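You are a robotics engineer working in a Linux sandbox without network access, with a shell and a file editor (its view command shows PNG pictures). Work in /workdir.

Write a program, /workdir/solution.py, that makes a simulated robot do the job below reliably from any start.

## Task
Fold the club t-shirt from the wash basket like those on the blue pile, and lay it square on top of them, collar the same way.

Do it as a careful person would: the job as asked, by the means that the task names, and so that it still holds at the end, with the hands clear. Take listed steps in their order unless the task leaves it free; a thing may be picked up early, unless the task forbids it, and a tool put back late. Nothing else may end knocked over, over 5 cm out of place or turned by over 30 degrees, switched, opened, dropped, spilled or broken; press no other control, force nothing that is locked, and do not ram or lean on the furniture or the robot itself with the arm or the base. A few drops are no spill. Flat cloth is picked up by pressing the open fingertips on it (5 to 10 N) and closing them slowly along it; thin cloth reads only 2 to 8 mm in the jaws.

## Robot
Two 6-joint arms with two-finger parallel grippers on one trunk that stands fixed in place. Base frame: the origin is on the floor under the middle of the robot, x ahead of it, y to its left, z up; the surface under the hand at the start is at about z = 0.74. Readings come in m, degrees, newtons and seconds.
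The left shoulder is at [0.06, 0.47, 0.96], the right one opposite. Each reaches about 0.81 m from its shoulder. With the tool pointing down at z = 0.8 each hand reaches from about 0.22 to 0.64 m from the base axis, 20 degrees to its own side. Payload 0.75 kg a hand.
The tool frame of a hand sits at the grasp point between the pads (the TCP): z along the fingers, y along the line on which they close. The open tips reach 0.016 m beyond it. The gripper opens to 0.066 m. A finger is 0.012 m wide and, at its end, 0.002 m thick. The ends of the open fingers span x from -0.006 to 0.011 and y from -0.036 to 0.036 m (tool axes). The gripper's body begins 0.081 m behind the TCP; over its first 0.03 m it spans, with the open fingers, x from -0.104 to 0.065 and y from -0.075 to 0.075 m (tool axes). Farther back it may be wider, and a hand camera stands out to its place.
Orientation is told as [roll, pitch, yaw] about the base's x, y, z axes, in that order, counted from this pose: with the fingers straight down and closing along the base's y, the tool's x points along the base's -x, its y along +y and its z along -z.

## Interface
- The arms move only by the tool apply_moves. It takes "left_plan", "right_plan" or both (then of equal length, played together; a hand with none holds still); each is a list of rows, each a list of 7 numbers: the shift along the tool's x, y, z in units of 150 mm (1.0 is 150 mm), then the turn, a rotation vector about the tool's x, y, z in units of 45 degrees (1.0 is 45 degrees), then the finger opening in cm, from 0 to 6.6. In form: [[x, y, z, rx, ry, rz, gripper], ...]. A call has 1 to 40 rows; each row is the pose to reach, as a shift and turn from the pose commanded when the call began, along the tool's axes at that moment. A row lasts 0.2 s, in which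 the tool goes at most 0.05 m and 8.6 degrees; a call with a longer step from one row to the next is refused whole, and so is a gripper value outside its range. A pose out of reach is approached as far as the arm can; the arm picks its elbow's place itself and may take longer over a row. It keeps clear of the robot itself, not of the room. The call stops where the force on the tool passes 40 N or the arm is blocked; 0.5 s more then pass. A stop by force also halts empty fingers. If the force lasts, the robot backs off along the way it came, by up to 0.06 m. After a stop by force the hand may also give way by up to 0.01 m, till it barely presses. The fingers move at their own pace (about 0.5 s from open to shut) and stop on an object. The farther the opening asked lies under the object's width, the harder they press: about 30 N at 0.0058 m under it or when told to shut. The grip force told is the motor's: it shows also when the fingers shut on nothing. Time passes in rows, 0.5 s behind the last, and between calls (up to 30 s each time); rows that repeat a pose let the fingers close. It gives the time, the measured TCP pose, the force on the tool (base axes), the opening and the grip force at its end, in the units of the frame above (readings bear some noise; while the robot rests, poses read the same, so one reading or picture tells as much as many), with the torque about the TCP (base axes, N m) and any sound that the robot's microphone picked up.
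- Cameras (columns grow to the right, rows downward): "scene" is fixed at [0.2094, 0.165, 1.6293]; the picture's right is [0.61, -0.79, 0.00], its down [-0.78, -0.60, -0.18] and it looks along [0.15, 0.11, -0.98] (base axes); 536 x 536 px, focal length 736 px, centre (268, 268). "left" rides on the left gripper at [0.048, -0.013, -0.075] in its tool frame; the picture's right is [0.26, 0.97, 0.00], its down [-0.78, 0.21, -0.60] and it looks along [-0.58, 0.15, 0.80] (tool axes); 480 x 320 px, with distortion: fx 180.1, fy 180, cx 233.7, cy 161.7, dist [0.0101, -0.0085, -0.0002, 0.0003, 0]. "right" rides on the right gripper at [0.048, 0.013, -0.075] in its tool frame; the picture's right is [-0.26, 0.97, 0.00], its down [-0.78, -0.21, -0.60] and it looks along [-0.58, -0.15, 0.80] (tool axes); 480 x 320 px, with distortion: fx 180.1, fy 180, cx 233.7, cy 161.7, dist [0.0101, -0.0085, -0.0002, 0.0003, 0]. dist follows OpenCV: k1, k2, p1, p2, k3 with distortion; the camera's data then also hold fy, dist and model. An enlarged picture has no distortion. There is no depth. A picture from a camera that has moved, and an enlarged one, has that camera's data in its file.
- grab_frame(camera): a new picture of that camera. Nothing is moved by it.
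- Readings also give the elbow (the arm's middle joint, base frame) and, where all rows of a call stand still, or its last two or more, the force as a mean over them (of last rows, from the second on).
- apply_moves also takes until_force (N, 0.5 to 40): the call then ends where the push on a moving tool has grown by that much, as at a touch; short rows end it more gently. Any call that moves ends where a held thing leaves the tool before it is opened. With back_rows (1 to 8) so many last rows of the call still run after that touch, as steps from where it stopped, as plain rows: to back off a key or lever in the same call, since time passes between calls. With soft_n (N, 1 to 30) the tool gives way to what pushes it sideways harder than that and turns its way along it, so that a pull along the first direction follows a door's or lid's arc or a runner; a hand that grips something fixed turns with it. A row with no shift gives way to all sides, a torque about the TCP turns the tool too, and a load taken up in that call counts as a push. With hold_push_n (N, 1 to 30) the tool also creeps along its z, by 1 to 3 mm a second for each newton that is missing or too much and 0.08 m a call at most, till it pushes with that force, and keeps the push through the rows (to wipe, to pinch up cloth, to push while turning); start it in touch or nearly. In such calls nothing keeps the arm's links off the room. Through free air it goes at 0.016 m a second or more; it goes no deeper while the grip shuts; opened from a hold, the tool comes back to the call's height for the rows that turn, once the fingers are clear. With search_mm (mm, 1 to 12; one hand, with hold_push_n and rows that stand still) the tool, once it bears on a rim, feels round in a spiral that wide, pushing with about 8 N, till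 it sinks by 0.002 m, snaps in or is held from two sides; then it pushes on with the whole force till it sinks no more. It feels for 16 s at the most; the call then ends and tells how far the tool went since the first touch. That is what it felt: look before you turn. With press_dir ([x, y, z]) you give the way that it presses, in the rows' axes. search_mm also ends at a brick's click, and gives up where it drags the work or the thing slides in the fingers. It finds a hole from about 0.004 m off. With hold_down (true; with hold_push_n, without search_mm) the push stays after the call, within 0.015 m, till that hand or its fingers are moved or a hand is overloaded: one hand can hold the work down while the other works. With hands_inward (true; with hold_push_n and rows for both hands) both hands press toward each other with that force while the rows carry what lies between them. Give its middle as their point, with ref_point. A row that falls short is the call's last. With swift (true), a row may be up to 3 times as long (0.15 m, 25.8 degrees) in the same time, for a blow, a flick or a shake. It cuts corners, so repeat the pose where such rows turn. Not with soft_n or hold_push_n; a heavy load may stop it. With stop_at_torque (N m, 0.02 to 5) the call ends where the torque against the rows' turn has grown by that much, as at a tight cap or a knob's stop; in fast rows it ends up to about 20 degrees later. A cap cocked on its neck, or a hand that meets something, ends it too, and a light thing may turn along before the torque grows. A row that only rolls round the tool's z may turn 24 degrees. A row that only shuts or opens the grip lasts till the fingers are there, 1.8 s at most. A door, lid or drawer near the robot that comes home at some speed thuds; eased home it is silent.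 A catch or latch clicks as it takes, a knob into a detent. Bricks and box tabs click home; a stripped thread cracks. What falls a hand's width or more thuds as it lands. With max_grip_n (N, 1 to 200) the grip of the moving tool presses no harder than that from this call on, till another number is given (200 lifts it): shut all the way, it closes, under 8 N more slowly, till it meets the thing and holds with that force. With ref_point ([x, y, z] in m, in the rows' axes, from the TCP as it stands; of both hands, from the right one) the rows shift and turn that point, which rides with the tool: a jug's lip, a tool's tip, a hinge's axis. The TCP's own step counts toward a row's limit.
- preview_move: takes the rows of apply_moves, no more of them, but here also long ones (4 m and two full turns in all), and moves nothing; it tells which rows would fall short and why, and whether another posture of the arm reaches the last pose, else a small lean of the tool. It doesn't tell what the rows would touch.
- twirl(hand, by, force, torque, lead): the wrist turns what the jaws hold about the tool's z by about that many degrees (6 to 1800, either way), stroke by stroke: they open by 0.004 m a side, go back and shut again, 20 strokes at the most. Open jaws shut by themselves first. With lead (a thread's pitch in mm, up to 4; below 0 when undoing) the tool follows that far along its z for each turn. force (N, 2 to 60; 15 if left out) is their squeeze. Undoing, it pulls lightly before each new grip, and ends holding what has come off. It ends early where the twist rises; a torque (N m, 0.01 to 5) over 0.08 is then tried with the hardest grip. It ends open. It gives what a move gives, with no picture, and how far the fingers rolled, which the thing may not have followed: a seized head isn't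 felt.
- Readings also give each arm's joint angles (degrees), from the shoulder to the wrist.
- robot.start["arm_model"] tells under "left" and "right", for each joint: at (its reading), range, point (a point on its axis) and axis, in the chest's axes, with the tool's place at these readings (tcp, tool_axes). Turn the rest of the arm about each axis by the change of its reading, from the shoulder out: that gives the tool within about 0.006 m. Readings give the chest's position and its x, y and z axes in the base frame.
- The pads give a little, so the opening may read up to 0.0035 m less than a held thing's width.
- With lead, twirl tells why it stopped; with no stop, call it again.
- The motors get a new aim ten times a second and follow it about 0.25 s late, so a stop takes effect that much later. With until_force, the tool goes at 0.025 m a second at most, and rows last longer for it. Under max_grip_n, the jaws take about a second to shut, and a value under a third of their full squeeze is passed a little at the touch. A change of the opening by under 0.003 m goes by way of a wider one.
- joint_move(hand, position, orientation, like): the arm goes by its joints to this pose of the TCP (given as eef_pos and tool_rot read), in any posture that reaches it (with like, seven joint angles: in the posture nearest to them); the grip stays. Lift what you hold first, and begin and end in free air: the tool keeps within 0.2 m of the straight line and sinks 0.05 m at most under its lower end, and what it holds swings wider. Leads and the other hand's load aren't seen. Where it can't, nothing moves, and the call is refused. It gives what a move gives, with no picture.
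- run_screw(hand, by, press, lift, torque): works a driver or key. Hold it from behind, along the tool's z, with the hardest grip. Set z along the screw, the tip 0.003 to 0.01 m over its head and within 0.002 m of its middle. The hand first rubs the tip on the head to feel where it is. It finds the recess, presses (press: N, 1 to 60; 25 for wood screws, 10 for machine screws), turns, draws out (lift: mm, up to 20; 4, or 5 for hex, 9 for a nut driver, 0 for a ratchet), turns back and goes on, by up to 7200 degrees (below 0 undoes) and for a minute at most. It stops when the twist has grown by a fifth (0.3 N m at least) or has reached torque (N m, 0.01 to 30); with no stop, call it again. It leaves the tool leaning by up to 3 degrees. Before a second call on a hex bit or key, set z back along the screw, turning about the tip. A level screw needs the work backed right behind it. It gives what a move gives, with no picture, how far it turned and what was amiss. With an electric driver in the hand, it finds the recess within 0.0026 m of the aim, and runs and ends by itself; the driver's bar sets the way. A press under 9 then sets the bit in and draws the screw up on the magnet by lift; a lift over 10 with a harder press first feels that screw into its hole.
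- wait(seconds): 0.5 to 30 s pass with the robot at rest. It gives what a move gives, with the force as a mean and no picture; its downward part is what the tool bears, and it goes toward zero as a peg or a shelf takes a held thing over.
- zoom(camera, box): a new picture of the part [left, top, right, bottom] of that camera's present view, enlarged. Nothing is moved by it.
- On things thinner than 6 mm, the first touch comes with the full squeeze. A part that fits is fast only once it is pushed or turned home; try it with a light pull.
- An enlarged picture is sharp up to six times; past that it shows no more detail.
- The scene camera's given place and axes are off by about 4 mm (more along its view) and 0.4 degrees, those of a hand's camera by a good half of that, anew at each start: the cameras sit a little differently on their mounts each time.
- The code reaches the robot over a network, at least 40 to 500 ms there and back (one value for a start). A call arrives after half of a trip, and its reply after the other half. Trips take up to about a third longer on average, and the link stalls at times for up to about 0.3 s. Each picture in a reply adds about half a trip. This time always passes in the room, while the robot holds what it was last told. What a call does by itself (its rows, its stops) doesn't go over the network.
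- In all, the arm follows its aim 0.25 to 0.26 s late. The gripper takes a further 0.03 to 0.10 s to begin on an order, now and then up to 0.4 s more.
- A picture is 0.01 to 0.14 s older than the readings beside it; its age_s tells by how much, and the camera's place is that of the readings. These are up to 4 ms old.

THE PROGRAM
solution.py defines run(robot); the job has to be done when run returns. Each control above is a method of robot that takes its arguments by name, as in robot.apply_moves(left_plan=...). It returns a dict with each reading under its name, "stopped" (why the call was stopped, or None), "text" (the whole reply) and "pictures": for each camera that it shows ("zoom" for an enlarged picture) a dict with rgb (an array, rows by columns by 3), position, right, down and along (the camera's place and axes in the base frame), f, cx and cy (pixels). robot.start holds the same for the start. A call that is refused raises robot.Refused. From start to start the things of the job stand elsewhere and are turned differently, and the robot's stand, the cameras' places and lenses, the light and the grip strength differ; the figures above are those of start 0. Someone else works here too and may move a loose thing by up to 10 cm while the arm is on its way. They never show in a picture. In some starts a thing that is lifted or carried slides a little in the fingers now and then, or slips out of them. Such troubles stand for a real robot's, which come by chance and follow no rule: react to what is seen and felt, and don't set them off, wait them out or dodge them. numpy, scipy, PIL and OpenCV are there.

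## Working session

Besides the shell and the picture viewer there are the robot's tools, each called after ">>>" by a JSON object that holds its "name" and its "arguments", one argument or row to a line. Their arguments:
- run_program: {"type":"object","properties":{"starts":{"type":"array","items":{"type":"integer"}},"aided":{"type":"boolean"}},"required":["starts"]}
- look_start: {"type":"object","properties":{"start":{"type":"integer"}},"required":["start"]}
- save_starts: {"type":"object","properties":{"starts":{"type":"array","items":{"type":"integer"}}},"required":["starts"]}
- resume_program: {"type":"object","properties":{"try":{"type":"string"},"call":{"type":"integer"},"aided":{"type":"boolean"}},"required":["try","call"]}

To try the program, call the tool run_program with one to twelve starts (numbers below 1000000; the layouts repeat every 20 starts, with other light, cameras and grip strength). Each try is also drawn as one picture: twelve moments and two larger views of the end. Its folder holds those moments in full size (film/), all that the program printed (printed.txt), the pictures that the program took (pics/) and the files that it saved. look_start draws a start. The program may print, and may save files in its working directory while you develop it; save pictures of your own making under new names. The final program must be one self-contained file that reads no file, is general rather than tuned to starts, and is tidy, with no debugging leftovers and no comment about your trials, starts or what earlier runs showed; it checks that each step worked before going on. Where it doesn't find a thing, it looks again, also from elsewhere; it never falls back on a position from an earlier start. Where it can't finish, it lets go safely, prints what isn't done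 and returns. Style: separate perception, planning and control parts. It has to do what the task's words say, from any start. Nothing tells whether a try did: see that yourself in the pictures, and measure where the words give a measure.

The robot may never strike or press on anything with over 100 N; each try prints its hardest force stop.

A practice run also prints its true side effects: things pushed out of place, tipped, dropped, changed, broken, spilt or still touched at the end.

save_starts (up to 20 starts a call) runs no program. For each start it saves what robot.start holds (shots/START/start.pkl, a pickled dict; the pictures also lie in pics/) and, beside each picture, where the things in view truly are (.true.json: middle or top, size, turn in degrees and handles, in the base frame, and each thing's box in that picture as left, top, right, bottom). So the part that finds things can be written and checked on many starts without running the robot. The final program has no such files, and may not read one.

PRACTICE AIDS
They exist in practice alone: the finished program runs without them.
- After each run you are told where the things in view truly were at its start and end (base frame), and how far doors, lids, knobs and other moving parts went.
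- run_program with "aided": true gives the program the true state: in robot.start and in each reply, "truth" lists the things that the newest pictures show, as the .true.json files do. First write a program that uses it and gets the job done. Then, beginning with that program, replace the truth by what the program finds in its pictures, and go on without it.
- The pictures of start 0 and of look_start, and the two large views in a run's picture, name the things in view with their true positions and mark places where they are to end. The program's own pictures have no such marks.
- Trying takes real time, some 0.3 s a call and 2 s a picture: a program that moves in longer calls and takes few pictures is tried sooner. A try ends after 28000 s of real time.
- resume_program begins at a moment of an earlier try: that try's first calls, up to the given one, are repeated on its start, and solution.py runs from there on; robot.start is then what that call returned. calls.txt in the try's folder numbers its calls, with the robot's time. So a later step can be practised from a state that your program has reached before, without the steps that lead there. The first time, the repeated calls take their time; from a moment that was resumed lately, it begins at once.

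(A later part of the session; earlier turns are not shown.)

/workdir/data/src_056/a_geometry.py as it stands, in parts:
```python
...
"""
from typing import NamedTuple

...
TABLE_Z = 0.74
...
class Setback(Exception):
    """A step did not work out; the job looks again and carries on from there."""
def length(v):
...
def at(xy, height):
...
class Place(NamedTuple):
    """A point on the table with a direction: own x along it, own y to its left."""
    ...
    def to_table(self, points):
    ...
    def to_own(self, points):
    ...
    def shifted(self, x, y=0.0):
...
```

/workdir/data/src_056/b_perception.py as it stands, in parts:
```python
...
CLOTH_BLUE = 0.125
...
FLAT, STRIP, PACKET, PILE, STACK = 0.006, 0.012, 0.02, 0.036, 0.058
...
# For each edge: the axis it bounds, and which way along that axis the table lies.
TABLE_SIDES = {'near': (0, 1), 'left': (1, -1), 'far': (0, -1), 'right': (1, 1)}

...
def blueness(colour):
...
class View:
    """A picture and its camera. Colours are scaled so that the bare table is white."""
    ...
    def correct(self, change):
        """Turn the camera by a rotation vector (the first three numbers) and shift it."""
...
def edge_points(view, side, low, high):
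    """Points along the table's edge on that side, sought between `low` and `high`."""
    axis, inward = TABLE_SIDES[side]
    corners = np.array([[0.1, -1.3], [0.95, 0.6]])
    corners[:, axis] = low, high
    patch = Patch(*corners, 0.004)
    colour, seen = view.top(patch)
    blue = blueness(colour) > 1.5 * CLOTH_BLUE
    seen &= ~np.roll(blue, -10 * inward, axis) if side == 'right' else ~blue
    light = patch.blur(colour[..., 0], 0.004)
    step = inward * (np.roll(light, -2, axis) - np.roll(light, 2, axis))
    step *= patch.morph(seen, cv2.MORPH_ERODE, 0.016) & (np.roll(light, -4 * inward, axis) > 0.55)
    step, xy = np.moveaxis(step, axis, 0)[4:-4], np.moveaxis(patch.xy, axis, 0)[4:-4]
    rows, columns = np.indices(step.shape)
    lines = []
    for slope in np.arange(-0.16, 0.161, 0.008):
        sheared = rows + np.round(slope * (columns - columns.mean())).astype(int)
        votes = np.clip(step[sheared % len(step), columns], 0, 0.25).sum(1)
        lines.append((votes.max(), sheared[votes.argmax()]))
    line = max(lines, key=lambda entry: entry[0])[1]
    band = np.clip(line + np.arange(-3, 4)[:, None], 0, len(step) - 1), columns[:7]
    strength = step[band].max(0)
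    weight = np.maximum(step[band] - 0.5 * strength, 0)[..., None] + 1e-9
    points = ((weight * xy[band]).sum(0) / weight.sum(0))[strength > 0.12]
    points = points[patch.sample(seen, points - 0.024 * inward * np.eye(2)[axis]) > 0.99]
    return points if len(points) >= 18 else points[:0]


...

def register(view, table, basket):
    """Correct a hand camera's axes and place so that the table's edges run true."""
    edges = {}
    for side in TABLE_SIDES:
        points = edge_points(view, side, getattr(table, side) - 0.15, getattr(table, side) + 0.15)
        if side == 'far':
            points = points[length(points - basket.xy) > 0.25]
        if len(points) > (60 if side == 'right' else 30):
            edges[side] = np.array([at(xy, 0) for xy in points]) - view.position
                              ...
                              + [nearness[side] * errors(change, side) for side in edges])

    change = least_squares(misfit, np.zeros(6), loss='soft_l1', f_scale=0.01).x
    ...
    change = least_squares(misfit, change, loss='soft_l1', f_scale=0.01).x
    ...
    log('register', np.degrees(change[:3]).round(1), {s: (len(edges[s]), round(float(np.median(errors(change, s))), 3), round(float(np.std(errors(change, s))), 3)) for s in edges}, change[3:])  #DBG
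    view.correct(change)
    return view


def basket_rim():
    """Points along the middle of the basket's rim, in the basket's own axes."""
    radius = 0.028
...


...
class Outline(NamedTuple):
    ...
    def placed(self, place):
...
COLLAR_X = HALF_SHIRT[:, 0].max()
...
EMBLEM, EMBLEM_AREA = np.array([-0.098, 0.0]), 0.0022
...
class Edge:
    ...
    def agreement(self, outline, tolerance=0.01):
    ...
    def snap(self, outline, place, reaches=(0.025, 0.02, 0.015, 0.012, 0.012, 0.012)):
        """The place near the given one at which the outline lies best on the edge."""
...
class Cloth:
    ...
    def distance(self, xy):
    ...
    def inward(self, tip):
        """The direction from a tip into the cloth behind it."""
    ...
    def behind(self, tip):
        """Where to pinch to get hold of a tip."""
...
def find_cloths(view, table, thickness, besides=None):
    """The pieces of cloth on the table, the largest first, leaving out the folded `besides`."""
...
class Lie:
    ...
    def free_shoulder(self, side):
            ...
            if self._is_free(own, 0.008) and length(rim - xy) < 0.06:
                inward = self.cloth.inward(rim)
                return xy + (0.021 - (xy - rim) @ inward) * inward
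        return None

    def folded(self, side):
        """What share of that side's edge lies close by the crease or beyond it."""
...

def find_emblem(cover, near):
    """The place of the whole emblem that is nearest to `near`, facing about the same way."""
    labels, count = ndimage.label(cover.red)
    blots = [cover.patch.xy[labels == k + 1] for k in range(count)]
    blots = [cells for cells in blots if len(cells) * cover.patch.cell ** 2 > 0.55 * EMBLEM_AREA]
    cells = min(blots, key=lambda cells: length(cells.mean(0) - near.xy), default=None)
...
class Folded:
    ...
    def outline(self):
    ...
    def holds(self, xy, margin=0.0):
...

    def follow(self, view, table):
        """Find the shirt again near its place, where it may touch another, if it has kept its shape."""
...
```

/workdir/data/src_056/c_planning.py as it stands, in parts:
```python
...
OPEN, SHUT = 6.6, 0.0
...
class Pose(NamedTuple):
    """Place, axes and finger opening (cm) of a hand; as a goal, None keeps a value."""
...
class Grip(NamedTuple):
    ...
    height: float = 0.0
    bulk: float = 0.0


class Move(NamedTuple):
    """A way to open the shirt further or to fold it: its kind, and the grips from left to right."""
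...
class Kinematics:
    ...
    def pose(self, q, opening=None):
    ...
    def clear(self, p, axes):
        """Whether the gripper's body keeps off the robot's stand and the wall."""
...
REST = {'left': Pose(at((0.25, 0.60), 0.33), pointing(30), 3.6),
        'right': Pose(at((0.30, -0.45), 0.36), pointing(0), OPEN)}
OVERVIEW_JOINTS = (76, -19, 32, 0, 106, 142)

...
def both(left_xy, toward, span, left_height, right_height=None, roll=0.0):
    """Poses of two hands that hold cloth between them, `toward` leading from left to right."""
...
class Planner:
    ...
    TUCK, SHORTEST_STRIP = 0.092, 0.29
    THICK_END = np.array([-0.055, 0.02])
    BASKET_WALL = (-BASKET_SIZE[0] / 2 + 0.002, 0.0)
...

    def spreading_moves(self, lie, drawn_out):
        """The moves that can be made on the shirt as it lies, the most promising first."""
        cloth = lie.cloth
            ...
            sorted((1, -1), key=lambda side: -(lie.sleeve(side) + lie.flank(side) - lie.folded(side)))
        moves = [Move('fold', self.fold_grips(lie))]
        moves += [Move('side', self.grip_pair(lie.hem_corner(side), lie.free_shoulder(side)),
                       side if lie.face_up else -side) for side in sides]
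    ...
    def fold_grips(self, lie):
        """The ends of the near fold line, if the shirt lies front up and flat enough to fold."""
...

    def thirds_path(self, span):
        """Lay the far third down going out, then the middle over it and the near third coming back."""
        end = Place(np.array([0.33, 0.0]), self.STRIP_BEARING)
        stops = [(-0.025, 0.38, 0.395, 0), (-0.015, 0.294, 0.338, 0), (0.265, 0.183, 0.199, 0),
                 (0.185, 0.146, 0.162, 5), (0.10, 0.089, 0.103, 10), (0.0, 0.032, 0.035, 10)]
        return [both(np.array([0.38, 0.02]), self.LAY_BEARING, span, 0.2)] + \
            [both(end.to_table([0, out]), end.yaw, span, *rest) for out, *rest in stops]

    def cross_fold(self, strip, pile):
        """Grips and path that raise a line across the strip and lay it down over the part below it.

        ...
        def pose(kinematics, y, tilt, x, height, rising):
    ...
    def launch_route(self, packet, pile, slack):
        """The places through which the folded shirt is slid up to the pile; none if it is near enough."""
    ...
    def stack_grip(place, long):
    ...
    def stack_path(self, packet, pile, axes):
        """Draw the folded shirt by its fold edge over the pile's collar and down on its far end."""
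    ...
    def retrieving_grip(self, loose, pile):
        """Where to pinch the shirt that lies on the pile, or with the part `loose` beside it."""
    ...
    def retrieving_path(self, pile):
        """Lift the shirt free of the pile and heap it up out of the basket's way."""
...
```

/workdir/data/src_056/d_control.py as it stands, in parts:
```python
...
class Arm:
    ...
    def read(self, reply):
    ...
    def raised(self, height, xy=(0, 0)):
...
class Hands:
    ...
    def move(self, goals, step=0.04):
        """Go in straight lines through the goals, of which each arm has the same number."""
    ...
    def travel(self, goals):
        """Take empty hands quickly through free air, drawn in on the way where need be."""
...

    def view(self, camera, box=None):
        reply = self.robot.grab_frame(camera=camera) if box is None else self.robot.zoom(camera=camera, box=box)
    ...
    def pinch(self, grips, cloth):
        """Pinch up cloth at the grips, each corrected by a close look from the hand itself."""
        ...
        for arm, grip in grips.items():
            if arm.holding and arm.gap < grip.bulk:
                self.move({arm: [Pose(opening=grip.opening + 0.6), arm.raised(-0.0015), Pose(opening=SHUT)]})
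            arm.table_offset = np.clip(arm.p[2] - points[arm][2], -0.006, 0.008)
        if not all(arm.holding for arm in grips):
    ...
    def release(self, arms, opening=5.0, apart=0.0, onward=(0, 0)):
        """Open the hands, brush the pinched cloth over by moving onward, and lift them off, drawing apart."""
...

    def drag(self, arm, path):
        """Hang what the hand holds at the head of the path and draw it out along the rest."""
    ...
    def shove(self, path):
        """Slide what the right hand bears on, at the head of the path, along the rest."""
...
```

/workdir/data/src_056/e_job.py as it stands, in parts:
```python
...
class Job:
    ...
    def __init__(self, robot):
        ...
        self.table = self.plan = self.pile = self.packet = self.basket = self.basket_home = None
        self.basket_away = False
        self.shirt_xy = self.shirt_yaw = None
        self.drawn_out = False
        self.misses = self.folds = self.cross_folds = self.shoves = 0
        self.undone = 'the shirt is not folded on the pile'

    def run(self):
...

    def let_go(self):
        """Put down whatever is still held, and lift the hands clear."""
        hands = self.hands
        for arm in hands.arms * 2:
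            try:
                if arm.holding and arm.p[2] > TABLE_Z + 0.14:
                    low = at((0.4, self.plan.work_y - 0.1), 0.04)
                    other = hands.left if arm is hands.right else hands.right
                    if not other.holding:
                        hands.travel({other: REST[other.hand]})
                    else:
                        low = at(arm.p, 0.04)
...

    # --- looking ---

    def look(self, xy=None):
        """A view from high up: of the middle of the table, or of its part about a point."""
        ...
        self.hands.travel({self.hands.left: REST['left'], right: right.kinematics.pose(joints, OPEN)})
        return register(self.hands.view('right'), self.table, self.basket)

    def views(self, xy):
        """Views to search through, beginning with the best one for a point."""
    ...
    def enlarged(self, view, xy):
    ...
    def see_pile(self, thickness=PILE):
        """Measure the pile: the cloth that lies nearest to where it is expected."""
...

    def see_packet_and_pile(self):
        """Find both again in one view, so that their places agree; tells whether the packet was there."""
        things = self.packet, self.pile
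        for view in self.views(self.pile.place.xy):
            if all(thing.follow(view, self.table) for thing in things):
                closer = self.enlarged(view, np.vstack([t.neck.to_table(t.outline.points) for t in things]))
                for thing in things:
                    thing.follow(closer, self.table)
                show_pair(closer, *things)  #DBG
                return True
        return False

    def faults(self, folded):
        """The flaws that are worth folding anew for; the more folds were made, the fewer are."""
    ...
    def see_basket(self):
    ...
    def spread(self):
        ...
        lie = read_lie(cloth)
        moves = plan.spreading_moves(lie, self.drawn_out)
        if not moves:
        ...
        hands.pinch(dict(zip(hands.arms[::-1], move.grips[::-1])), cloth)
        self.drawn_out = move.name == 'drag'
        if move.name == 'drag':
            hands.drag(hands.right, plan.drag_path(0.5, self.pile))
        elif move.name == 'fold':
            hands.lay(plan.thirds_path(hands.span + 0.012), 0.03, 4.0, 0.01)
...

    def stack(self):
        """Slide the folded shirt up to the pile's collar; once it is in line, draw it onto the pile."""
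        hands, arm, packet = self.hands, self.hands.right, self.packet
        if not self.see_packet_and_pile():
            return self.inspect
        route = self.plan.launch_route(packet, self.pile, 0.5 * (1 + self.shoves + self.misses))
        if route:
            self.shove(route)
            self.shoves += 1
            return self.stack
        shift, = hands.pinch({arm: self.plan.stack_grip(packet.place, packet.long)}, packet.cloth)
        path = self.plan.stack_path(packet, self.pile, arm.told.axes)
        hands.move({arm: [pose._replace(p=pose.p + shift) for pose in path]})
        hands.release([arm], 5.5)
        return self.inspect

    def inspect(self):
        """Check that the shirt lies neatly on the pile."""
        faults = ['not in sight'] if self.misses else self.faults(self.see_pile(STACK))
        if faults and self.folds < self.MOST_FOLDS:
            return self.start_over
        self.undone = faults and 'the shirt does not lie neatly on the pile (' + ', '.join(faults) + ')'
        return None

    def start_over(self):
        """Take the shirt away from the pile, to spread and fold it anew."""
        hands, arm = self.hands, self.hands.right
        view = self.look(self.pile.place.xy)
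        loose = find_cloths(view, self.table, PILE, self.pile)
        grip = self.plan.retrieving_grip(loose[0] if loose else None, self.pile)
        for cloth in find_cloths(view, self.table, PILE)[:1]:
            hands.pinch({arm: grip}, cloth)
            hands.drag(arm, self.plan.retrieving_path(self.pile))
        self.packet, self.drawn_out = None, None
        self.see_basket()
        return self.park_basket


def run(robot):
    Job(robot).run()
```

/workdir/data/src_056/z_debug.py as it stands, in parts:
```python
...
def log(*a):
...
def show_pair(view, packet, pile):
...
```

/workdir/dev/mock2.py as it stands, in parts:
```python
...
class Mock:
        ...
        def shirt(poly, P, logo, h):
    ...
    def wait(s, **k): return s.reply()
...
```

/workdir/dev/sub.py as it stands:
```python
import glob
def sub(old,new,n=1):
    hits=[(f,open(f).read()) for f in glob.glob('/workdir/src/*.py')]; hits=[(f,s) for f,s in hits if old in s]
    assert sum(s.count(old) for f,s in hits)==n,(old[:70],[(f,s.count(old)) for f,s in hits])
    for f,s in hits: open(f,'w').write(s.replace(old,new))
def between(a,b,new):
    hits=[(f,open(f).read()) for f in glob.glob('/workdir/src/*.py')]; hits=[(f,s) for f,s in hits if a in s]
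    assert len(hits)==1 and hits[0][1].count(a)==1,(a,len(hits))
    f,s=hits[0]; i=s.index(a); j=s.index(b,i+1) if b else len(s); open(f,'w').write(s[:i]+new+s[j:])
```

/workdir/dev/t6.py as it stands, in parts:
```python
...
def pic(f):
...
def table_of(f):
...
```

View /tmp/m.png

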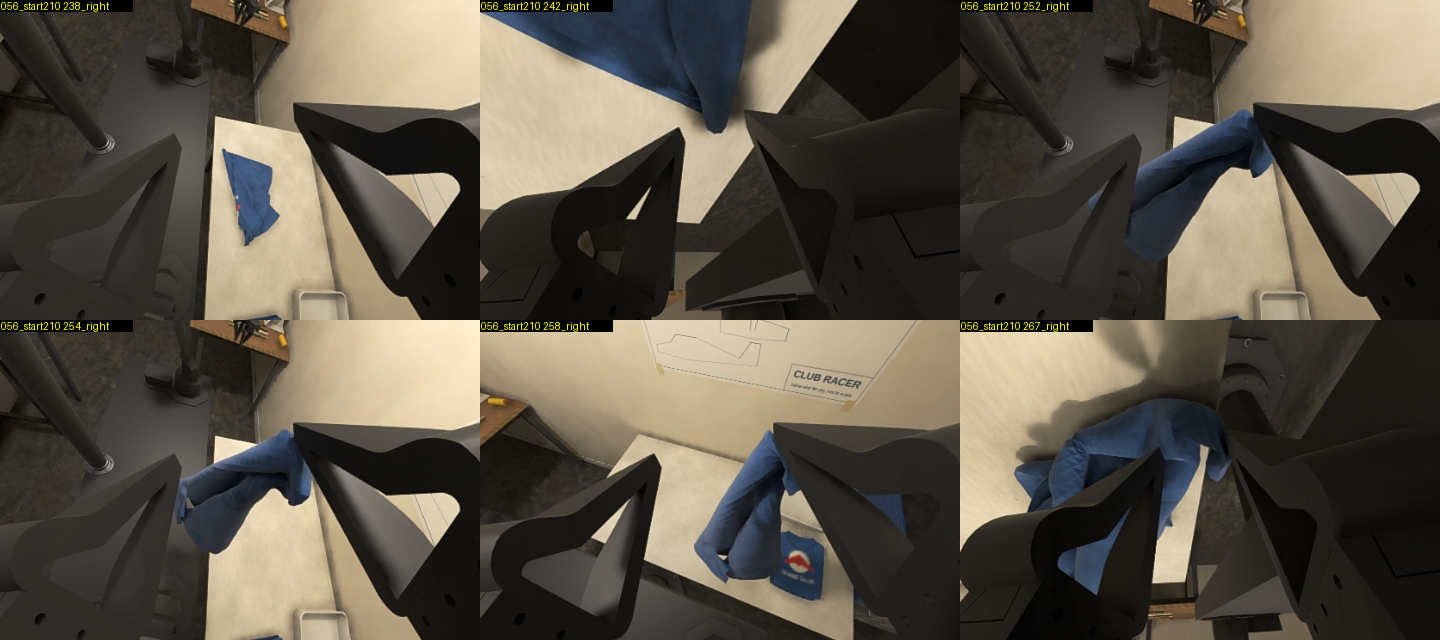

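```bash
cd /workdir/dev && cat > /tmp/p1.py <<'EOF'
from sub import *
between('def register(view, table, basket):', 'def basket_rim():', '''def register(view, table, basket, usual=None):
    """Correct a hand camera's axes and place so that the table's edges run true.

    `usual` is the turn, in the camera's own axes, that a like view called for; with it one edge will do.
    """
    edges = {}
    for side in TABLE_SIDES:
        points = edge_points(view, side, getattr(table, side) - 0.15, getattr(table, side) + 0.15)
        if side == 'far':
            points = points[length(points - basket.xy) > 0.25]
        if len(points) > (60 if side == 'right' else 30):
            edges[side] = np.array([at(xy, 0) for xy in points]) - view.position
    expected = np.zeros(6) if usual is None else np.append(view.axes @ usual, np.zeros(3))

    def errors(change, side):
        rays, position = edges[side] @ cv2.Rodrigues(change[:3])[0].T, view.position + change[3:]
        axis = TABLE_SIDES[side][0]
        return position[axis] + rays[:, axis] * (TABLE_Z - position[2]) / rays[:, 2] - getattr(table, side)

    def misfit(change):
        nearness = {side: 0.8 / length(rays) ** 2 for side, rays in edges.items()}
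        return np.concatenate([np.repeat([0.05, 1.5], 3) * (change - expected)]
                              + [nearness[side] * errors(change, side) for side in edges])

    change = least_squares(misfit, expected, loss='soft_l1', f_scale=0.01).x
    edges = {side: rays for side, rays in edges.items() if np.median(np.abs(errors(change, side))) < 0.02}
    change = least_squares(misfit, change, loss='soft_l1', f_scale=0.01).x
    if len(edges) < (2 if usual is None else 1) or length(change[:3]) > 0.2 or length(change[3:]) > 0.05:
        raise Setback("the table's edges are not in sight")
    log('register', np.degrees(change[:3]).round(1), 'own', np.degrees(change[:3] @ view.axes).round(1), {s: (len(edges[s]), round(float(np.median(errors(change, s))), 3), round(float(np.std(errors(change, s))), 3)) for s in edges}, change[3:])  #DBG
    view.correct(change)
    return view


''')
between('    def follow(self, view, table):', None, '''    def surroundings(self, margin):
        """The corners of a rectangle that leaves that margin round the shirt."""
        half = np.array([self.long, self.wide]) / 2 + margin
        return self.place.to_table(half * [(1, 1), (-1, 1), (-1, -1), (1, -1)])

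    def follow(self, view, table):
        """The shirt as it lies now, near its place and maybe touching another; None if it lost its shape."""
        cloths = find_cloths(view, table, self.thickness)
        emblem = cloths and find_emblem(cloths[0].cover, self.neck.shifted(*self.emblem.xy), 0.3)
        if not emblem:
            return None
        cloth = min(cloths, key=lambda cloth: cloth.distance(emblem.xy))
        neck = Place(emblem.xy, emblem.yaw - self.emblem.yaw).shifted(*-self.emblem.xy)
        guess = neck  #DBG
        neck = cloth.edge.snap(self.outline, neck, reaches=(0.01,) * 4)
        log('follow', neck.shifted(COLLAR_X - self.long / 2), guess.to_own(neck.xy), round(neck.yaw - guess.yaw, 1), cloth.edge.agreement(self.outline.placed(neck)).mean().round(2))  #DBG
        if cloth.edge.agreement(self.outline.placed(neck)).mean() < 0.45:
            return None
        moved = copy(self)
        moved.cloth, moved.place = cloth, neck.shifted(COLLAR_X - self.long / 2)
        cloth.view = view  #DBG
        return moved
''')
sub('from typing import NamedTuple', 'from copy import copy\nfrom typing import NamedTuple')
sub('''def find_emblem(cover, near):
    """The place of the whole emblem that is nearest to `near`, facing about the same way."""''', '''def find_emblem(cover, near, share=0.55):
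    """The place of the emblem nearest to `near` of which that share shows, facing about the same way."""''')
sub('> 0.55 * EMBLEM_AREA]', '> share * EMBLEM_AREA]')
sub('''        return register(self.hands.view('right'), self.table, self.basket)
''', '''        self.hands.pause()
        view = self.hands.view('right')
        _, usual = min(self.corrections, key=lambda c: length(c[0] - view.position), default=(None, None))
        register(view, self.table, self.basket, usual)
        self.corrections.append((view.position, view.correction[:3] @ view.axes))
        return view
''')
sub('''    view.correct(change)
    return view


def basket_rim''', '''    view.correct(change)


def basket_rim''')
sub('''    def view(self, camera, box=None):''', '''    def pause(self):
        """Let the arms come to rest."""
        self.robot.wait(seconds=0.6)

    def view(self, camera, box=None):''')
between('    def see_packet_and_pile(self):', '    def faults(self', '''    def see_packet_and_pile(self):
        """Find both again from one pose, so that their places agree; tells whether they lie side by side."""
        for view in self.views((self.packet.place.xy + self.pile.place.xy) / 2):
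            packet, pile = (thing.follow(self.enlarged(view, thing.surroundings(0.06)), self.table)
                            for thing in (self.packet, self.pile))
            if packet and pile and not pile.holds(packet.surroundings(-0.025)).any() \\
                    and length(packet.place.xy - pile.place.xy) > pile.wide:
                self.packet, self.pile = packet, pile
                show_pair(packet.cloth.view, packet, pile)  #DBG
                return True
        return False

''')
sub('''        self.basket_away = False
        self.shirt_xy = self.shirt_yaw = None
        self.drawn_out = False
        self.misses = self.folds = self.cross_folds = self.shoves = 0''', '''        self.shirt_xy = self.shirt_yaw = None
        self.basket_away = self.drawn_out = self.carried = False
        self.misses = self.smoothings = self.folds = self.cross_folds = self.shoves = 0
        self.corrections = []''')
between('    def stack(self):', 'def run(robot):', '''    def stack(self):
        """Slide the folded shirt up to the pile's collar; once it is in line, draw it onto the pile."""
        if not self.see_packet_and_pile():
            return self.inspect if self.carried else self.start_over
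        hands, arm, packet = self.hands, self.hands.right, self.packet
        route = self.plan.launch_route(packet, self.pile, 0.5 * (1 + self.shoves + self.misses))
        if route:
            self.shove(route)
            self.shoves += 1
            return self.stack
        shift, = hands.pinch({arm: self.plan.stack_grip(packet.place, packet.long)}, packet.cloth)
        path = self.plan.stack_path(packet, self.pile, arm.told.axes)
        self.carried = True
        hands.move({arm: [pose._replace(p=pose.p + shift) for pose in path]})
        hands.release([arm], 5.5)
        return self.inspect

    def inspect(self):
        """Check that the shirt lies neatly on the pile."""
        astray = find_cloths(self.look(self.pile.place.xy), self.table, STACK, self.pile)
        faults = ['beside the pile'] if astray else self.faults(self.see_pile(STACK))
        if faults and self.folds < self.MOST_FOLDS:
            return self.start_over
        self.undone = faults and 'the shirt does not lie neatly on the pile (' + ', '.join(faults) + ')'
        return None

    def start_over(self):
        """Take the shirt away from the pile, to spread and fold it anew."""
        hands, arm = self.hands, self.hands.right
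        view = self.look(self.pile.place.xy)
        loose = find_cloths(view, self.table, PILE, self.pile)
        if not loose and not self.carried:
            raise Setback('the shirt is not in sight')
        grip = self.plan.retrieving_grip(loose[0] if loose else None, self.pile)
        for cloth in find_cloths(view, self.table, PILE)[:1]:
            hands.pinch({arm: grip}, cloth)
            hands.drag(arm, self.plan.retrieving_path(self.pile))
        self.packet, self.drawn_out, self.carried = None, None, False
        self.see_basket()
        return self.park_basket


''')
sub('THICK_END = np.array([-0.055, 0.02])', 'THICK_END = np.array([-0.055, 0.0])')
between('    def thirds_path(self, span):', '    def cross_fold', '''    def thirds_path(self, span):
        """Lay the far third down going out, then the middle over it and the near third coming back."""
        end = Place(np.array([0.33, 0.0]), self.STRIP_BEARING)
        stops = [((0.018, -0.025), 0.38, 0.395, 0), ((0.018, -0.015), 0.294, 0.338, 0),
                 ((0.008, 0.265), 0.183, 0.199, 0), ((0.005, 0.185), 0.146, 0.162, 5),
                 ((0.003, 0.10), 0.089, 0.103, 10), ((0.0, 0.0), 0.032, 0.035, 10)]
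        return [both(np.array([0.38, 0.02]), self.LAY_BEARING, span, 0.2)] + \\
            [both(end.to_table(xy), end.yaw, span, *rest) for xy, *rest in stops]

''')
sub('''    def spreading_moves(self, lie, drawn_out):
        """The moves that can be made on the shirt as it lies, the most promising first."""''', '''    def spreading_moves(self, lie, drawn_out, smoothings):
        """The moves that can be made on the shirt as it lies, the most promising first.

        The more often it was laid out anew to smooth it, the less smooth it has to be for the fold.
        """''')
sub('''        sides = [] if lie.score + 5 * cloth.area < 0.8 or cloth.area < 0.06 else \\''', '''        flatness = lie.score + 5 * cloth.area
        sides = [] if flatness < 0.8 or cloth.area < 0.06 else \\''')
sub('''        moves = [Move('fold', self.fold_grips(lie))]
''', '''        moves = [Move('fold', self.fold_grips(lie))] if flatness > 1.655 - 0.04 * smoothings else []
''')
sub('moves = plan.spreading_moves(lie, self.drawn_out)', 'moves = plan.spreading_moves(lie, self.drawn_out, self.smoothings)')
sub('''        self.drawn_out = move.name == 'drag'
''', '''        self.drawn_out = move.name == 'drag'
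        if plan.fold_grips(lie):
            self.smoothings = 0 if move.name == 'fold' else self.smoothings + 1
''')
sub('''                inward = self.cloth.inward(rim)
                return xy + (0.021 - (xy - rim) @ inward) * inward
''', '''                inward = self.cloth.inward(rim)
                xy = xy + (0.021 - (xy - rim) @ inward) * inward
                on_cloth = self.cloth.distance(xy) == 0 and length(points - xy).min() > 0.012
                return xy if on_cloth else self.cloth.behind(rim)
''')
EOF
PYTHONPATH=. python3 /tmp/p1.py && cd .. && sed -n '/STEP spread at 230/,/STEP spread at 329/p' runs/056_start210/log.txt | cut -c1-170 | grep -v register | head -70; sed -n '/SIDE+1 sc 0.88/,/SETBACK/p' runs/056_start202/log.txt | cut -c1-170
```

```text
STEP spread at 230.5
  233.3 r [ 0.109 -0.275  1.459] e[ 0 -1  1] F[-1 -1 -2] tilt 61 gap 65.9 q[ 73 -17  28   3 109 141] t2
LIE ENDS sc 0.38=0.71-0.33 sp 0.00 yaw 13 up 1 A 0.056|co 0.4 sh 0.8/0.8 sl 0.6/0.4|fl 0.4/0.0 he 0.0/0.0 TRUE [[0.39, 0.06, 0.742], [0.446, -0.06, 0.742], [0.339, -0.255
  237.2 r [ 0.417 -0.328  0.867] e[0 1 1] F[0 0 1] tilt 0 gap 35.9 q[ 22  15 109   0  56 -76] t3
  237.2 l [0.358 0.091 0.867] e[-7  1 -9] F[-2  1  1] tilt 0 gap 35.5 q[ 52  32  83   0  67 -30] t3
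  238.3 r [ 0.417 -0.328  0.797] e[-1  0  1] F[0 0 0] tilt 0 gap 35.9 q[ 22  24 112   0  45 -76] t1
  238.3 l [0.358 0.091 0.797] e[-4 -2 -4] F[ 0 -1  0] tilt 0 gap 35.5 q[ 52  38  85   0  57 -30] t1
shift right [-0.01   0.004] 0.036
shift left [-0.004 -0.004] 0.005
  239.7 r [ 0.408 -0.324  0.771] e[ 2 -2  1] F[ 0 -1  2] tilt 0 gap 35.9 q[ 22  26 114   0  40 -76] t2
  239.7 l [0.358 0.089 0.776] e[-3 -1 -2] F[ 1 -1  1] tilt 0 gap 35.5 q[ 52  41  85   0  55 -30] t2
  240.7 r [ 0.406 -0.322  0.755] e[ 3 -3  2] F[1 0 2] tilt 0 gap 35.9 q[ 23  28 114   0  38 -76] t5
  240.7 l [0.357 0.087 0.76 ] e[-3  1 -3] F[0 0 1] tilt 0 gap 35.5 q[ 52  43  85   0  53 -30] t5
  241.6 r [ 0.406 -0.322  0.752] e[ 3 -2  4] F[-1  0  6] tilt 0 gap 36.3 q[ 23  29 114   0  37 -76] t4
  241.6 l [0.357 0.087 0.757] e[-2  1 -2] F[0 1 3] tilt 0 gap 35.5 q[ 52  43  85   0  53 -30] t4
  242.4 l [0.357 0.087 0.755] e[-2  0  1] F[0 1 6] tilt 0 gap 35.5 q[ 52  43  85   0  53 -30] t4
  244.4 r [ 0.406 -0.322  0.752] e[ 3 -1  4] F[-1  0 10] tilt 0 gap 3.3 q[ 23  29 114   0  37 -75] t13
  244.4 l [0.357 0.087 0.755] e[-3 -2  1] F[ 0  1 10] tilt 0 gap 3.0 q[ 53  43  85   0  52 -30] t13
  247.8 l [0.55 0.11 1.12] e[ -2   0 -12] F[-2  1 -2] tilt 33 gap 2.6 q[ 35  37  30   5  82 -37] t17
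  247.8 r [ 0.665 -0.298  1.12 ] e[  3   1 -11] F[-4  0 -2] tilt 38 gap 3.3 q[ 14  42  23   7  80 -87] t17
  251.2 l [0.267 0.06  0.77 ] e[ 1  0 -2] F[ 0 -1  1] tilt 15 gap 2.6 q[ 62  32 106   7  28 -20] t18
  251.2 r [ 0.377 -0.35   0.77 ] e[1 3 3] F[2 0 0] tilt 15 gap 3.3 q[  12   23  123   25   38 -113] t18
  253.3 l [0.259 0.089 0.89 ] e[ -2   1 -12] F[ 1 -2  0] tilt 15 gap 49.6 q[ 61  14 109   5  44 -18] t8
  253.3 r [ 0.385 -0.379  0.89 ] e[-5  2 -8] F[ 0  0 -2] tilt 15 gap 50.0 q[   8    8  118   17   60 -108] t8
STEP spread at 253.3
  256.7 l [0.25 0.6  1.07] e[ 1  0 -4] F[2 1 0] tilt 0 gap 35.5 q[-34 -24 112   0  92  -5] t3
  256.7 r [ 0.109 -0.275  1.459] e[-1  3  2] F[-1 -1 -1] tilt 61 gap 65.9 q[ 77 -15  25   0 110 142] t3
LIE SIDE+1 sc 0.66=0.76-0.13 sp 0.00 yaw -102 up 1 A 0.077|co 0.7 sh 0.1/0.3 sl 0.1/0.2|fl 0.1/0.9 he 0.9/0.9 TRUE [[0.316, 0.066, 0.748], [0.487, 0.042, 0.742], [0.549, 
  260.4 r [ 0.437 -0.334  0.867] e[2 2 5] F[0 0 0] tilt 0 gap 35.9 q[ 20  18 104   0  59 -55] t3
  260.4 l [ 0.526 -0.001  0.867] e[ -5   0 -10] F[-2  3  1] tilt 36 gap 35.5 q[ 39  54  48  28  54 -53] t3
  261.4 r [ 0.437 -0.334  0.797] e[2 2 3] F[0 1 1] tilt 0 gap 35.9 q[ 20  26 107   0  48 -55] t1
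  261.4 l [ 0.526 -0.001  0.797] e[-3  1 -7] F[ 0 -1  1] tilt 36 gap 35.5 q[ 39  60  51  32  47 -59] t1
shift right [-0.016 -0.006] 0.012
shift left [-0.006  0.004] 0.008
  262.9 r [ 0.419 -0.342  0.769] e[1 2 4] F[ 0 -1  1] tilt 0 gap 35.9 q[ 20  27 112   0  41 -56] t3
  262.9 l [0.523 0.002 0.779] e[-4  1 -7] F[0 0 0] tilt 36 gap 35.5 q[ 39  61  53  34  44 -61] t3
  263.9 r [ 0.42  -0.342  0.751] e[0 2 4] F[-2 -1  8] tilt 0 gap 35.5 q[ 20  30 113   0  38 -56] t5
  263.9 l [0.523 0.002 0.761] e[-4  0 -5] F[-3  3  5] tilt 36 gap 35.5 q[ 39  63  52  35  43 -62] t5
  264.9 r [ 0.42  -0.342  0.751] e[4 0 4] F[2 0 6] tilt 0 gap 0.0 q[ 20  30 112   0  38 -56] t5
  264.9 l [0.523 0.002 0.761] e[-3  0 -5] F[-2  1  4] tilt 36 gap 2.2 q[ 39  63  52  35  43 -62] t5
SETBACK a pinch came up empty
  265.7 l [0.523 0.002 0.771] e[ -4   0 -15] F[ 3 -4  1] tilt 36 gap 2.2 q[ 39  63  52  34  43 -62] t4
  267.6 l [0.523 0.002 0.891] e[ -7   1 -28] F[1 1 0] tilt 36 gap 40.3 q[ 39  53  49  28  56 -53] t7
  268.4 r [ 0.42  -0.342  0.761] e[-2 -2 -6] F[ 2  1 -2] tilt 0 gap 0.0 q[ 20  30 113   0  39 -56] t1
  270.4 r [ 0.42  -0.342  0.881] e[ -6  -3 -10] F[ 0  0 -1] tilt 0 gap 40.0 q[ 20  14 109   0  58 -56] t5
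  271.2 l [0.523 0.002 0.901] e[ -7   2 -30] F[ 0 -1 -1] tilt 36 gap 40.3 q[ 39  53  48  28  57 -52] t1
  272.8 l [0.523 0.002 1.021] e[  3   3 -13] F[-2  3  0] tilt 37 gap 40.3 q[ 39  52  25  21  76 -40] t1
  273.7 r [ 0.42  -0.342  0.891] e[ -6  -2 -11] F[-1 -1 -1] tilt 0 gap 40.0 q[ 20  13 108   0  60 -56] t0
  275.3 r [ 0.42  -0.342  1.011] e[ -3   0 -12] F[-1 -1 -1] tilt 0 gap 40.0 q[ 20   6  94   0  82 -56] t1
STEP spread at 275.3
  278.3 l [0.25 0.6  1.07] e[ 5  2 -6] F[1 0 0] tilt 0 gap 36.3 q[-34 -23 112   0  92  -5] t2
  278.3 r [ 0.109 -0.275  1.459] e[1 1 1] F[-1  1  3] tilt 61 gap 65.9 q[ 72 -17  28   4 108 141] t2
LIE SIDE+1 sc 0.65=0.76-0.13 sp 0.00 yaw -102 up 1 A 0.077|co 0.6 sh 0.1/0.2 sl 0.1/0.2|fl 0.1/0.9 he 0.9/0.9 TRUE [[0.321, 0.069, 0.747], [0.491, 0.043, 0.742], [0.549, 
  282.1 r [ 0.437 -0.327  0.867] e[ 2 -1  2] F[0 0 0] tilt 0 gap 35.9 q[ 20  18 103   0  59 -54] t2
  282.1 l [ 0.527 -0.     0.867] e[ -8  -2 -12] F[-3  2  0] tilt 36 gap 36.3 q[ 39  54  48  28  54 -53] t2
  283.1 r [ 0.437 -0.327  0.797] e[ 1 -2  2] F[0 0 0] tilt 0 gap 35.9 q[ 20  26 107   0  48 -55] t1
  283.1 l [ 0.527 -0.     0.797] e[-5 -2 -6] F[-1 -1  1] tilt 36 gap 36.3 q[ 39  60  50  32  48 -59] t1
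shift right [-0.012 -0.004] 0.014
shift left [-0.006  0.006] 0.001
  284.5 r [ 0.424 -0.33   0.77 ] e[ 1 -3  4] F[ 1 -1  1] tilt 0 gap 35.9 q[ 21  28 110   0  42 -54] t2
  284.5 l [0.525 0.008 0.778] e[-4 -1 -5] F[ 0 -1  1] tilt 36 gap 36.3 q[ 38  61  53  34  45 -62] t2
  285.5 r [ 0.424 -0.329  0.75 ] e[ 0 -3  5] F[-4 -3  9] tilt 0 gap 35.9 q[ 21  30 110   0  40 -54] t5
  285.5 l [0.525 0.007 0.76 ] e[-4 -1 -3] F[0 1 5] tilt 36 gap 36.3 q[ 38  62  53  35  43 -64] t5
  287.4 r [ 0.424 -0.329  0.75 ] e[1 0 5] F[-2 -1 10] tilt 0 gap 0.0 q[ 21  30 110   0  39 -54] t10
  287.4 l [0.525 0.007 0.76 ] e[-2  0 -4] F[-1  1  4] tilt 36 gap 1.9 q[ 38  62  53  36  43 -64] t10
SETBACK a pinch came up empty
  288.2 l [0.525 0.007 0.77 ] e[ -4   0 -14] F[ 3 -2  2] tilt 36 gap 1.9 q[ 38  62  53  35  44 -64] t4
  290.0 l [0.525 0.007 0.89 ] e[ -7   1 -28] F[ 0  0 -1] tilt 36 gap 40.0 q[ 38  53  50  29  56 -54] t9
  290.8 r [ 0.424 -0.329  0.76 ] e[-2 -1 -5] F[2 1 0] tilt 0 gap 0.0 q[ 21  30 111   0  40 -54] t5
  292.7 r [ 0.424 -0.329  0.88 ] e[ -5  -2 -11] F[ 0  0 -1] tilt 0 gap 40.0 q[ 21  16 107   0  59 -54] t7
LIE SIDE+1 sc 0.88=0.85-0.08 sp 0.00 yaw -16 up 1 A 0.081|co 0.9 sh 0.8/1.0 sl 0.4/0.9|fl 0.0/0.3 he 0.1/0.0 TRUE [[0.232, 0.027, 0.742], [0.479, -0.052, 0.755], [0.375, 
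  105.2 r [ 0.512 -0.048  0.868] e[ 2 -3 -4] F[0 0 0] tilt 20 gap 35.9 q[  48   56   38  -17   76 -118] t3
  105.2 l [0.272 0.04  0.867] e[-10   2 -16] F[0 1 0] tilt 4 gap 35.5 q[64 35 79  3 72 41] t3
  106.3 r [ 0.512 -0.048  0.798] e[ 0 -5 -5] F[1 0 0] tilt 20 gap 35.9 q[  48   60   45  -18   66 -116] t1
  106.3 l [0.272 0.04  0.797] e[-1 -1  3] F[0 0 1] tilt 4 gap 35.5 q[63 39 82  3 62 41] t1
shift right [-0.008  0.004] 0.005
shift left [-0.002  0.01 ] 0.006
  107.9 r [ 0.504 -0.039  0.778] e[ -3  -7 -11] F[-3 -5  0] tilt 20 gap 35.9 q[  49   63   44  -19   66 -114] t3
  107.9 l [0.271 0.051 0.769] e[0 0 4] F[0 0 1] tilt 4 gap 35.5 q[62 40 86  3 57 40] t3
  109.0 r [ 0.507 -0.037  0.763] e[-1 -4 -5] F[-4 -4  5] tilt 20 gap 35.9 q[  49   65   42  -19   65 -114] t6
  109.0 l [0.27  0.05  0.756] e[0 1 6] F[-1  2  4] tilt 4 gap 35.5 q[62 42 86  3 55 40] t6
  109.8 l [0.27  0.05  0.753] e[0 0 8] F[-1  1  9] tilt 4 gap 35.5 q[62 42 86  3 55 40] t5
  111.5 r [ 0.507 -0.037  0.763] e[ 0 -3 -6] F[1 1 3] tilt 20 gap 0.0 q[  49   65   42  -19   64 -114] t10
  111.5 l [0.27  0.05  0.753] e[-1  0  5] F[0 1 6] tilt 4 gap 3.7 q[62 42 86  3 55 40] t10
SETBACK a pinch came up empty
```

```bash
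cd /workdir/dev && cat > /tmp/p2.py <<'EOF'
from sub import *
sub('''            if arm.holding and arm.gap < grip.bulk:
                self.move({arm: [Pose(opening=grip.opening + 0.6), arm.raised(-0.0015), Pose(opening=SHUT)]})
''', '''            if arm.gap < grip.bulk:
                deeper = arm.raised(-0.0015 if arm.force[2] < grip.force + 2 else 0.0)
                self.move({arm: [deeper._replace(opening=grip.opening + 0.6), Pose(opening=SHUT)]})
''')
sub('    bulk: float = 0.0\n', '    bulk: float = 0.001\n')
between('    def let_go(self):', '    # --- looking ---', '''    def let_go(self):
        """Put down whatever is still held, and lift the hands clear."""
        for arm in self.hands.arms:
            for _ in range(2):
                try:
                    self.hands.put_down(arm)
                    break
                except Setback as setback:
                    print(f'letting go: {setback}'[:100])

''')
sub('''    def drag(self, arm, path):''', '''    def put_down(self, arm):
        """Lower what the hand may still hold onto the table, and lift the hand clear."""
        other = self.left if arm is self.right else self.right
        if arm.holding and arm.p[2] > TABLE_Z + 0.14:
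            if not other.holding:
                self.travel({other: REST[other.hand]})
            self.move({arm: [Pose(at(arm.p if other.holding else BETWEEN_HANDS, 0.04))]})
        if arm.p[2] <= TABLE_Z + 0.14:
            self.move({arm: [arm.raised(0.01)]})
            self.release([arm], max(arm.told.opening, 4.0))

    def drag(self, arm, path):''')
sub('OVERVIEW_JOINTS = ', 'BETWEEN_HANDS = (0.4, -0.03)\nOVERVIEW_JOINTS = ')
EOF
PYTHONPATH=. python3 /tmp/p2.py && cd .. && python3 dev/build.py loose=1.5 clock=560 && python3 -W ignore dev/mock2.py 12 0 3 && BAD=2 python3 -W ignore dev/mock2.py 5; grep -h "register" /tmp/mock12/log.txt | head -3
```

```text
1823 lines
12 state 8 time 223 basket [0.004 0.003]
0 state 8 time 242 basket [0.001 0.001]
3 state 8 time 222 basket [ 0.005 -0.001]
5 state 8 time 440 basket [ 0.008 -0.01 ]
register [-0.  -0.3 -0.4] own [0.2 0.1 0.4] {'near': (169, 0.0, 0.001), 'far': (112, -0.0, 0.001)} [-0.003 -0.     0.004]
register [0.7 0.1 0.3] own [-0.2 -0.8  0. ] {'near': (164, -0.0, 0.001), 'far': (43, -0.001, 0.004)} [ 0.003  0.    -0.005]
register [-0.1  0.1 -0.1] own [-0.1  0.1  0.1] {'near': (164, -0.0, 0.001), 'far': (42, -0.0, 0.002)} [ 0.002  0.    -0.003]
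```

```bash
cd /workdir && cat > dev/t9.py <<'EOF'
"""t9.py run : replay registration over the high pictures of a run"""
import sys
sys.argv,ARGS=sys.argv[:1],sys.argv[1:]
exec(open('/workdir/dev/t6.py').read())
for d in ARGS:
    cs=[]
    for f in sorted(glob.glob(f'runs/{d}/pics/*_right.png'))[:14]:
        v=View(pic(f),'right',6.6)
        if v.position[2]<1.2: continue
        tab=table_of(f); b=Place(np.array([tab.near+.465,-.65]),0) if cs else Place(np.array([.4,0]),0)
        _,u=min(cs,key=lambda c:length(c[0]-v.position),default=(None,None))
        print(f[-14:],v.position.round(2),end=' ')
        try: register(v,tab,b,u); cs.append((v.position,v.correction[:3]@v.axes))
        except Setback as e: print(e)
EOF
python3 -W ignore dev/t9.py 056_start207 056_start204 | cut -c1-230
```

```text
/004_right.png [ 0.25 -0.57  1.54] register [ 2.1 -3.5  0.8] own [ 2.1 -3.4  1. ] {'near': (168, 0.0, 0.0), 'far': (117, -0.0, 0.001)} [-0.004  0.     0.008]
/016_right.png [ 0.28 -0.5   1.54] register [ 3.1 -2.3  0.7] own [ 1.9 -3.3  1. ] {'near': (164, -0.0, 0.0)} [-0.  0. -0.]
/018_right.png [ 0.08 -0.31  1.53] register [ 2.9  4.6 -0.8] own [ 2.3 -3.7  3.3] {'near': (161, 0.0, 0.0), 'left': (114, -0.0, 0.001)} [-0.001 -0.    -0.   ]
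/020_right.png [ 0.27 -0.5   1.54] register [ 3.2 -2.   1.5] own [ 1.6 -3.7  0.3] {'near': (164, -0.0, 0.0)} [-0.  0. -0.]
/023_right.png [ 0.08 -0.31  1.53] register [ 3.1  4.2 -0.6] own [ 2.5 -3.4  3.1] {'near': (159, -0.0, 0.001), 'left': (115, -0.0, 0.001)} [-0. -0. -0.]
/025_right.png [ 0.27 -0.41  1.54] register [ 3.1 -1.   1.4] own [ 1.9 -2.9  0.1] {'near': (143, 0.0, 0.001), 'far': (105, -0.0, 0.001)} [-0.004  0.     0.009]
/027_right.png [ 0.27 -0.54  1.54] register [ 2.1 -2.8  1.2] own [ 2.  -3.1  0.4] {'near': (165, 0.0, 0.001)} [-0.  0. -0.]
/030_right.png [ 0.19 -0.29  1.54] register [3.7 2.1 0.2] own [ 1.8 -3.5  1.7] {'near': (150, 0.0, 0.001), 'left': (129, -0.0, 0.001)} [-0.002 -0.    -0.   ]
/032_right.png [ 0.27 -0.5   1.54] register [ 3.5 -2.2  1.4] own [ 1.7 -4.   0.6] {'near': (164, 0.0, 0.001)} [-0.  0. -0.]
/034_right.png [ 0.08 -0.31  1.53] register [ 2.8  3.9 -0.6] own [ 2.3 -3.2  2.8] {'near': (161, 0.0, 0.001), 'left': (112, -0.0, 0.0), 'far': (38, -0.001, 0.001)} [-0.005  0.     0.003]
/037_right.png [ 0.27 -0.41  1.54] register [ 3.3 -1.   1.3] own [ 1.9 -3.1  0.2] {'near': (141, 0.0, 0.001), 'far': (103, -0.0, 0.001)} [-0.004  0.     0.008]
/039_right.png [ 0.27 -0.54  1.54] register [ 1.4 -2.8  0.9] own [ 2.2 -2.4  0.3] {'near': (165, 0.0, 0.001)} [-0.  0. -0.]
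/041_right.png [ 0.19 -0.29  1.54] register [3.6 1.9 0.3] own [ 1.8 -3.4  1.5] {'near': (149, 0.0, 0.001), 'left': (128, 0.0, 0.001)} [-0.002 -0.    -0.   ]
/004_right.png [ 0.27 -0.54  1.54] register [ 4.2 -3.1  1.5] own [ 1.7 -5.1  1. ] {'near': (167, 0.0, 0.0), 'far': (114, 0.0, 0.001)} [ 0.001  0.    -0.002]
/016_right.png [ 0.27 -0.5   1.54] register [ 4.6 -2.6  1.4] own [ 2.  -5.   1.1] {'near': (168, 0.0, 0.001)} [-0.  0. -0.]
/018_right.png [ 0.08 -0.31  1.53] register [1.3 2.7 1. ] own [ 1.5 -2.8  0.5] {'near': (189, 0.0, 0.0), 'left': (107, 0.0, 0.001), 'far': (64, -0.001, 0.001)} [-0.008  0.     0.008]
/021_right.png [ 0.27 -0.51  1.54] register [ 4.8 -2.6  1.4] own [ 1.9 -5.2  1.2] {'near': (168, 0.0, 0.001)} [-0.  0. -0.]
/023_right.png [ 0.08 -0.31  1.54] register [1.3 2.6 1. ] own [ 1.5 -2.6  0.5] {'near': (189, 0.0, 0.0), 'left': (108, 0.0, 0.001), 'far': (67, -0.001, 0.001)} [-0.009  0.     0.008]
/026_right.png [ 0.27 -0.41  1.54] register [ 4.5 -0.7  1.6] own [ 2.  -4.4  0.6] {'near': (115, 0.0, 0.0), 'far': (96, -0.0, 0.001)} [-0.001  0.     0.001]
/028_right.png [ 0.27 -0.54  1.54] register [ 4.3 -3.3  1.5] own [ 1.8 -5.1  1.1] {'near': (163, -0.0, 0.0)} [-0.  0. -0.]
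/030_right.png [ 0.19 -0.3   1.54] register [3.1 2.  1.1] own [ 1.4 -3.6  0.7] {'near': (146, -0.0, 0.002), 'left': (129, 0.0, 0.001)} [ 0.002  0.    -0.   ]
/033_right.png [ 0.27 -0.51  1.54] register [ 5.4 -2.6  1.4] own [ 1.8 -5.7  1.5] {'near': (169, 0.0, 0.001)} [-0.  0. -0.]
/035_right.png [ 0.08 -0.31  1.53] register [1.5 2.7 1. ] own [ 1.6 -2.8  0.6] {'near': (188, 0.0, 0.0), 'left': (108, 0.0, 0.001), 'far': (62, -0.001, 0.002)} [-0.008  0.     0.008]
/037_right.png [ 0.27 -0.41  1.54] register [ 4.6 -0.6  1.4] own [ 2.  -4.4  0.8] {'near': (115, 0.0, 0.001), 'far': (99, -0.0, 0.001)} [-0.  0.  0.]
/040_right.png [ 0.27 -0.54  1.54] register [-6.7 -6.4  2.3] own [ 8.2  2.9 -3.8] {'near': (162, -0.0, 0.001), 'right': (62, 0.002, 0.006)} [-0.045 -0.001 -0.   ]
/043_right.png [ 0.19 -0.29  1.54] register [3.2 2.2 1.1] own [ 1.4 -3.7  0.8] {'near': (145, -0.0, 0.002), 'left': (128, 0.0, 0.002)} [ 0.003  0.    -0.   ]
```

```bash
cd /workdir/dev && cat > /tmp/p3.py <<'EOF'
from sub import *
sub(", 'far': (0, -1), 'right': (1, 1)}", ", 'far': (0, -1)}")
sub('''    blue = blueness(colour) > 1.5 * CLOTH_BLUE
    seen &= ~np.roll(blue, -10 * inward, axis) if side == 'right' else ~blue
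''', '''    seen &= blueness(colour) <= 1.5 * CLOTH_BLUE
''')
sub("if len(points) > (60 if side == 'right' else 30):", "if len(points) > 30:")
sub("np.repeat([0.05, 1.5], 3) * (change - expected)", "trust * (change - expected)")
sub('''
    def errors(change, side):''', '''    trust = np.repeat([0.05 if usual is None else 0.35, 1.5], 3)

    def errors(change, side):''')
EOF
PYTHONPATH=. python3 /tmp/p3.py && cd .. && python3 dev/build.py loose=1.5 clock=560 && python3 -W ignore dev/t9.py 056_start204 | cut -c1-200 | tail -6;  python3 -W ignore dev/mock2.py 12 4; cp -r src data/src_057
```

```text
1823 lines
/030_right.png [ 0.19 -0.3   1.54] register [3.1 2.  1.1] own [ 1.4 -3.5  0.7] {'near': (146, -0.0, 0.002), 'left': (129, 0.0, 0.001)} [ 0.002  0.    -0.   ]
/033_right.png [ 0.27 -0.51  1.54] register [ 4.6 -2.6  1.5] own [ 1.9 -5.1  1.1] {'near': (169, 0.0, 0.001)} [-0.  0. -0.]
/035_right.png [ 0.08 -0.31  1.53] register [1.5 2.8 1. ] own [ 1.6 -2.8  0.6] {'near': (188, 0.0, 0.0), 'left': (108, 0.0, 0.001), 'far': (62, -0.001, 0.002)} [-0.008  0.     0.008]
/037_right.png [ 0.27 -0.41  1.54] register [ 4.6 -0.6  1.4] own [ 2.  -4.4  0.8] {'near': (115, 0.0, 0.001), 'far': (99, -0.0, 0.001)} [-0.  0.  0.]
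/040_right.png [ 0.27 -0.54  1.54] register [ 4.2 -3.3  1.4] own [ 1.8 -5.1  1.1] {'near': (162, 0.0, 0.0)} [ 0.  0. -0.]
/043_right.png [ 0.19 -0.29  1.54] register [3.2 2.1 1.1] own [ 1.4 -3.7  0.8] {'near': (145, -0.0, 0.002), 'left': (128, 0.0, 0.002)} [ 0.003  0.    -0.   ]
12 state 8 time 223 basket [0.004 0.003]
4 state 8 time 222 basket [ 0.004 -0.003]
```

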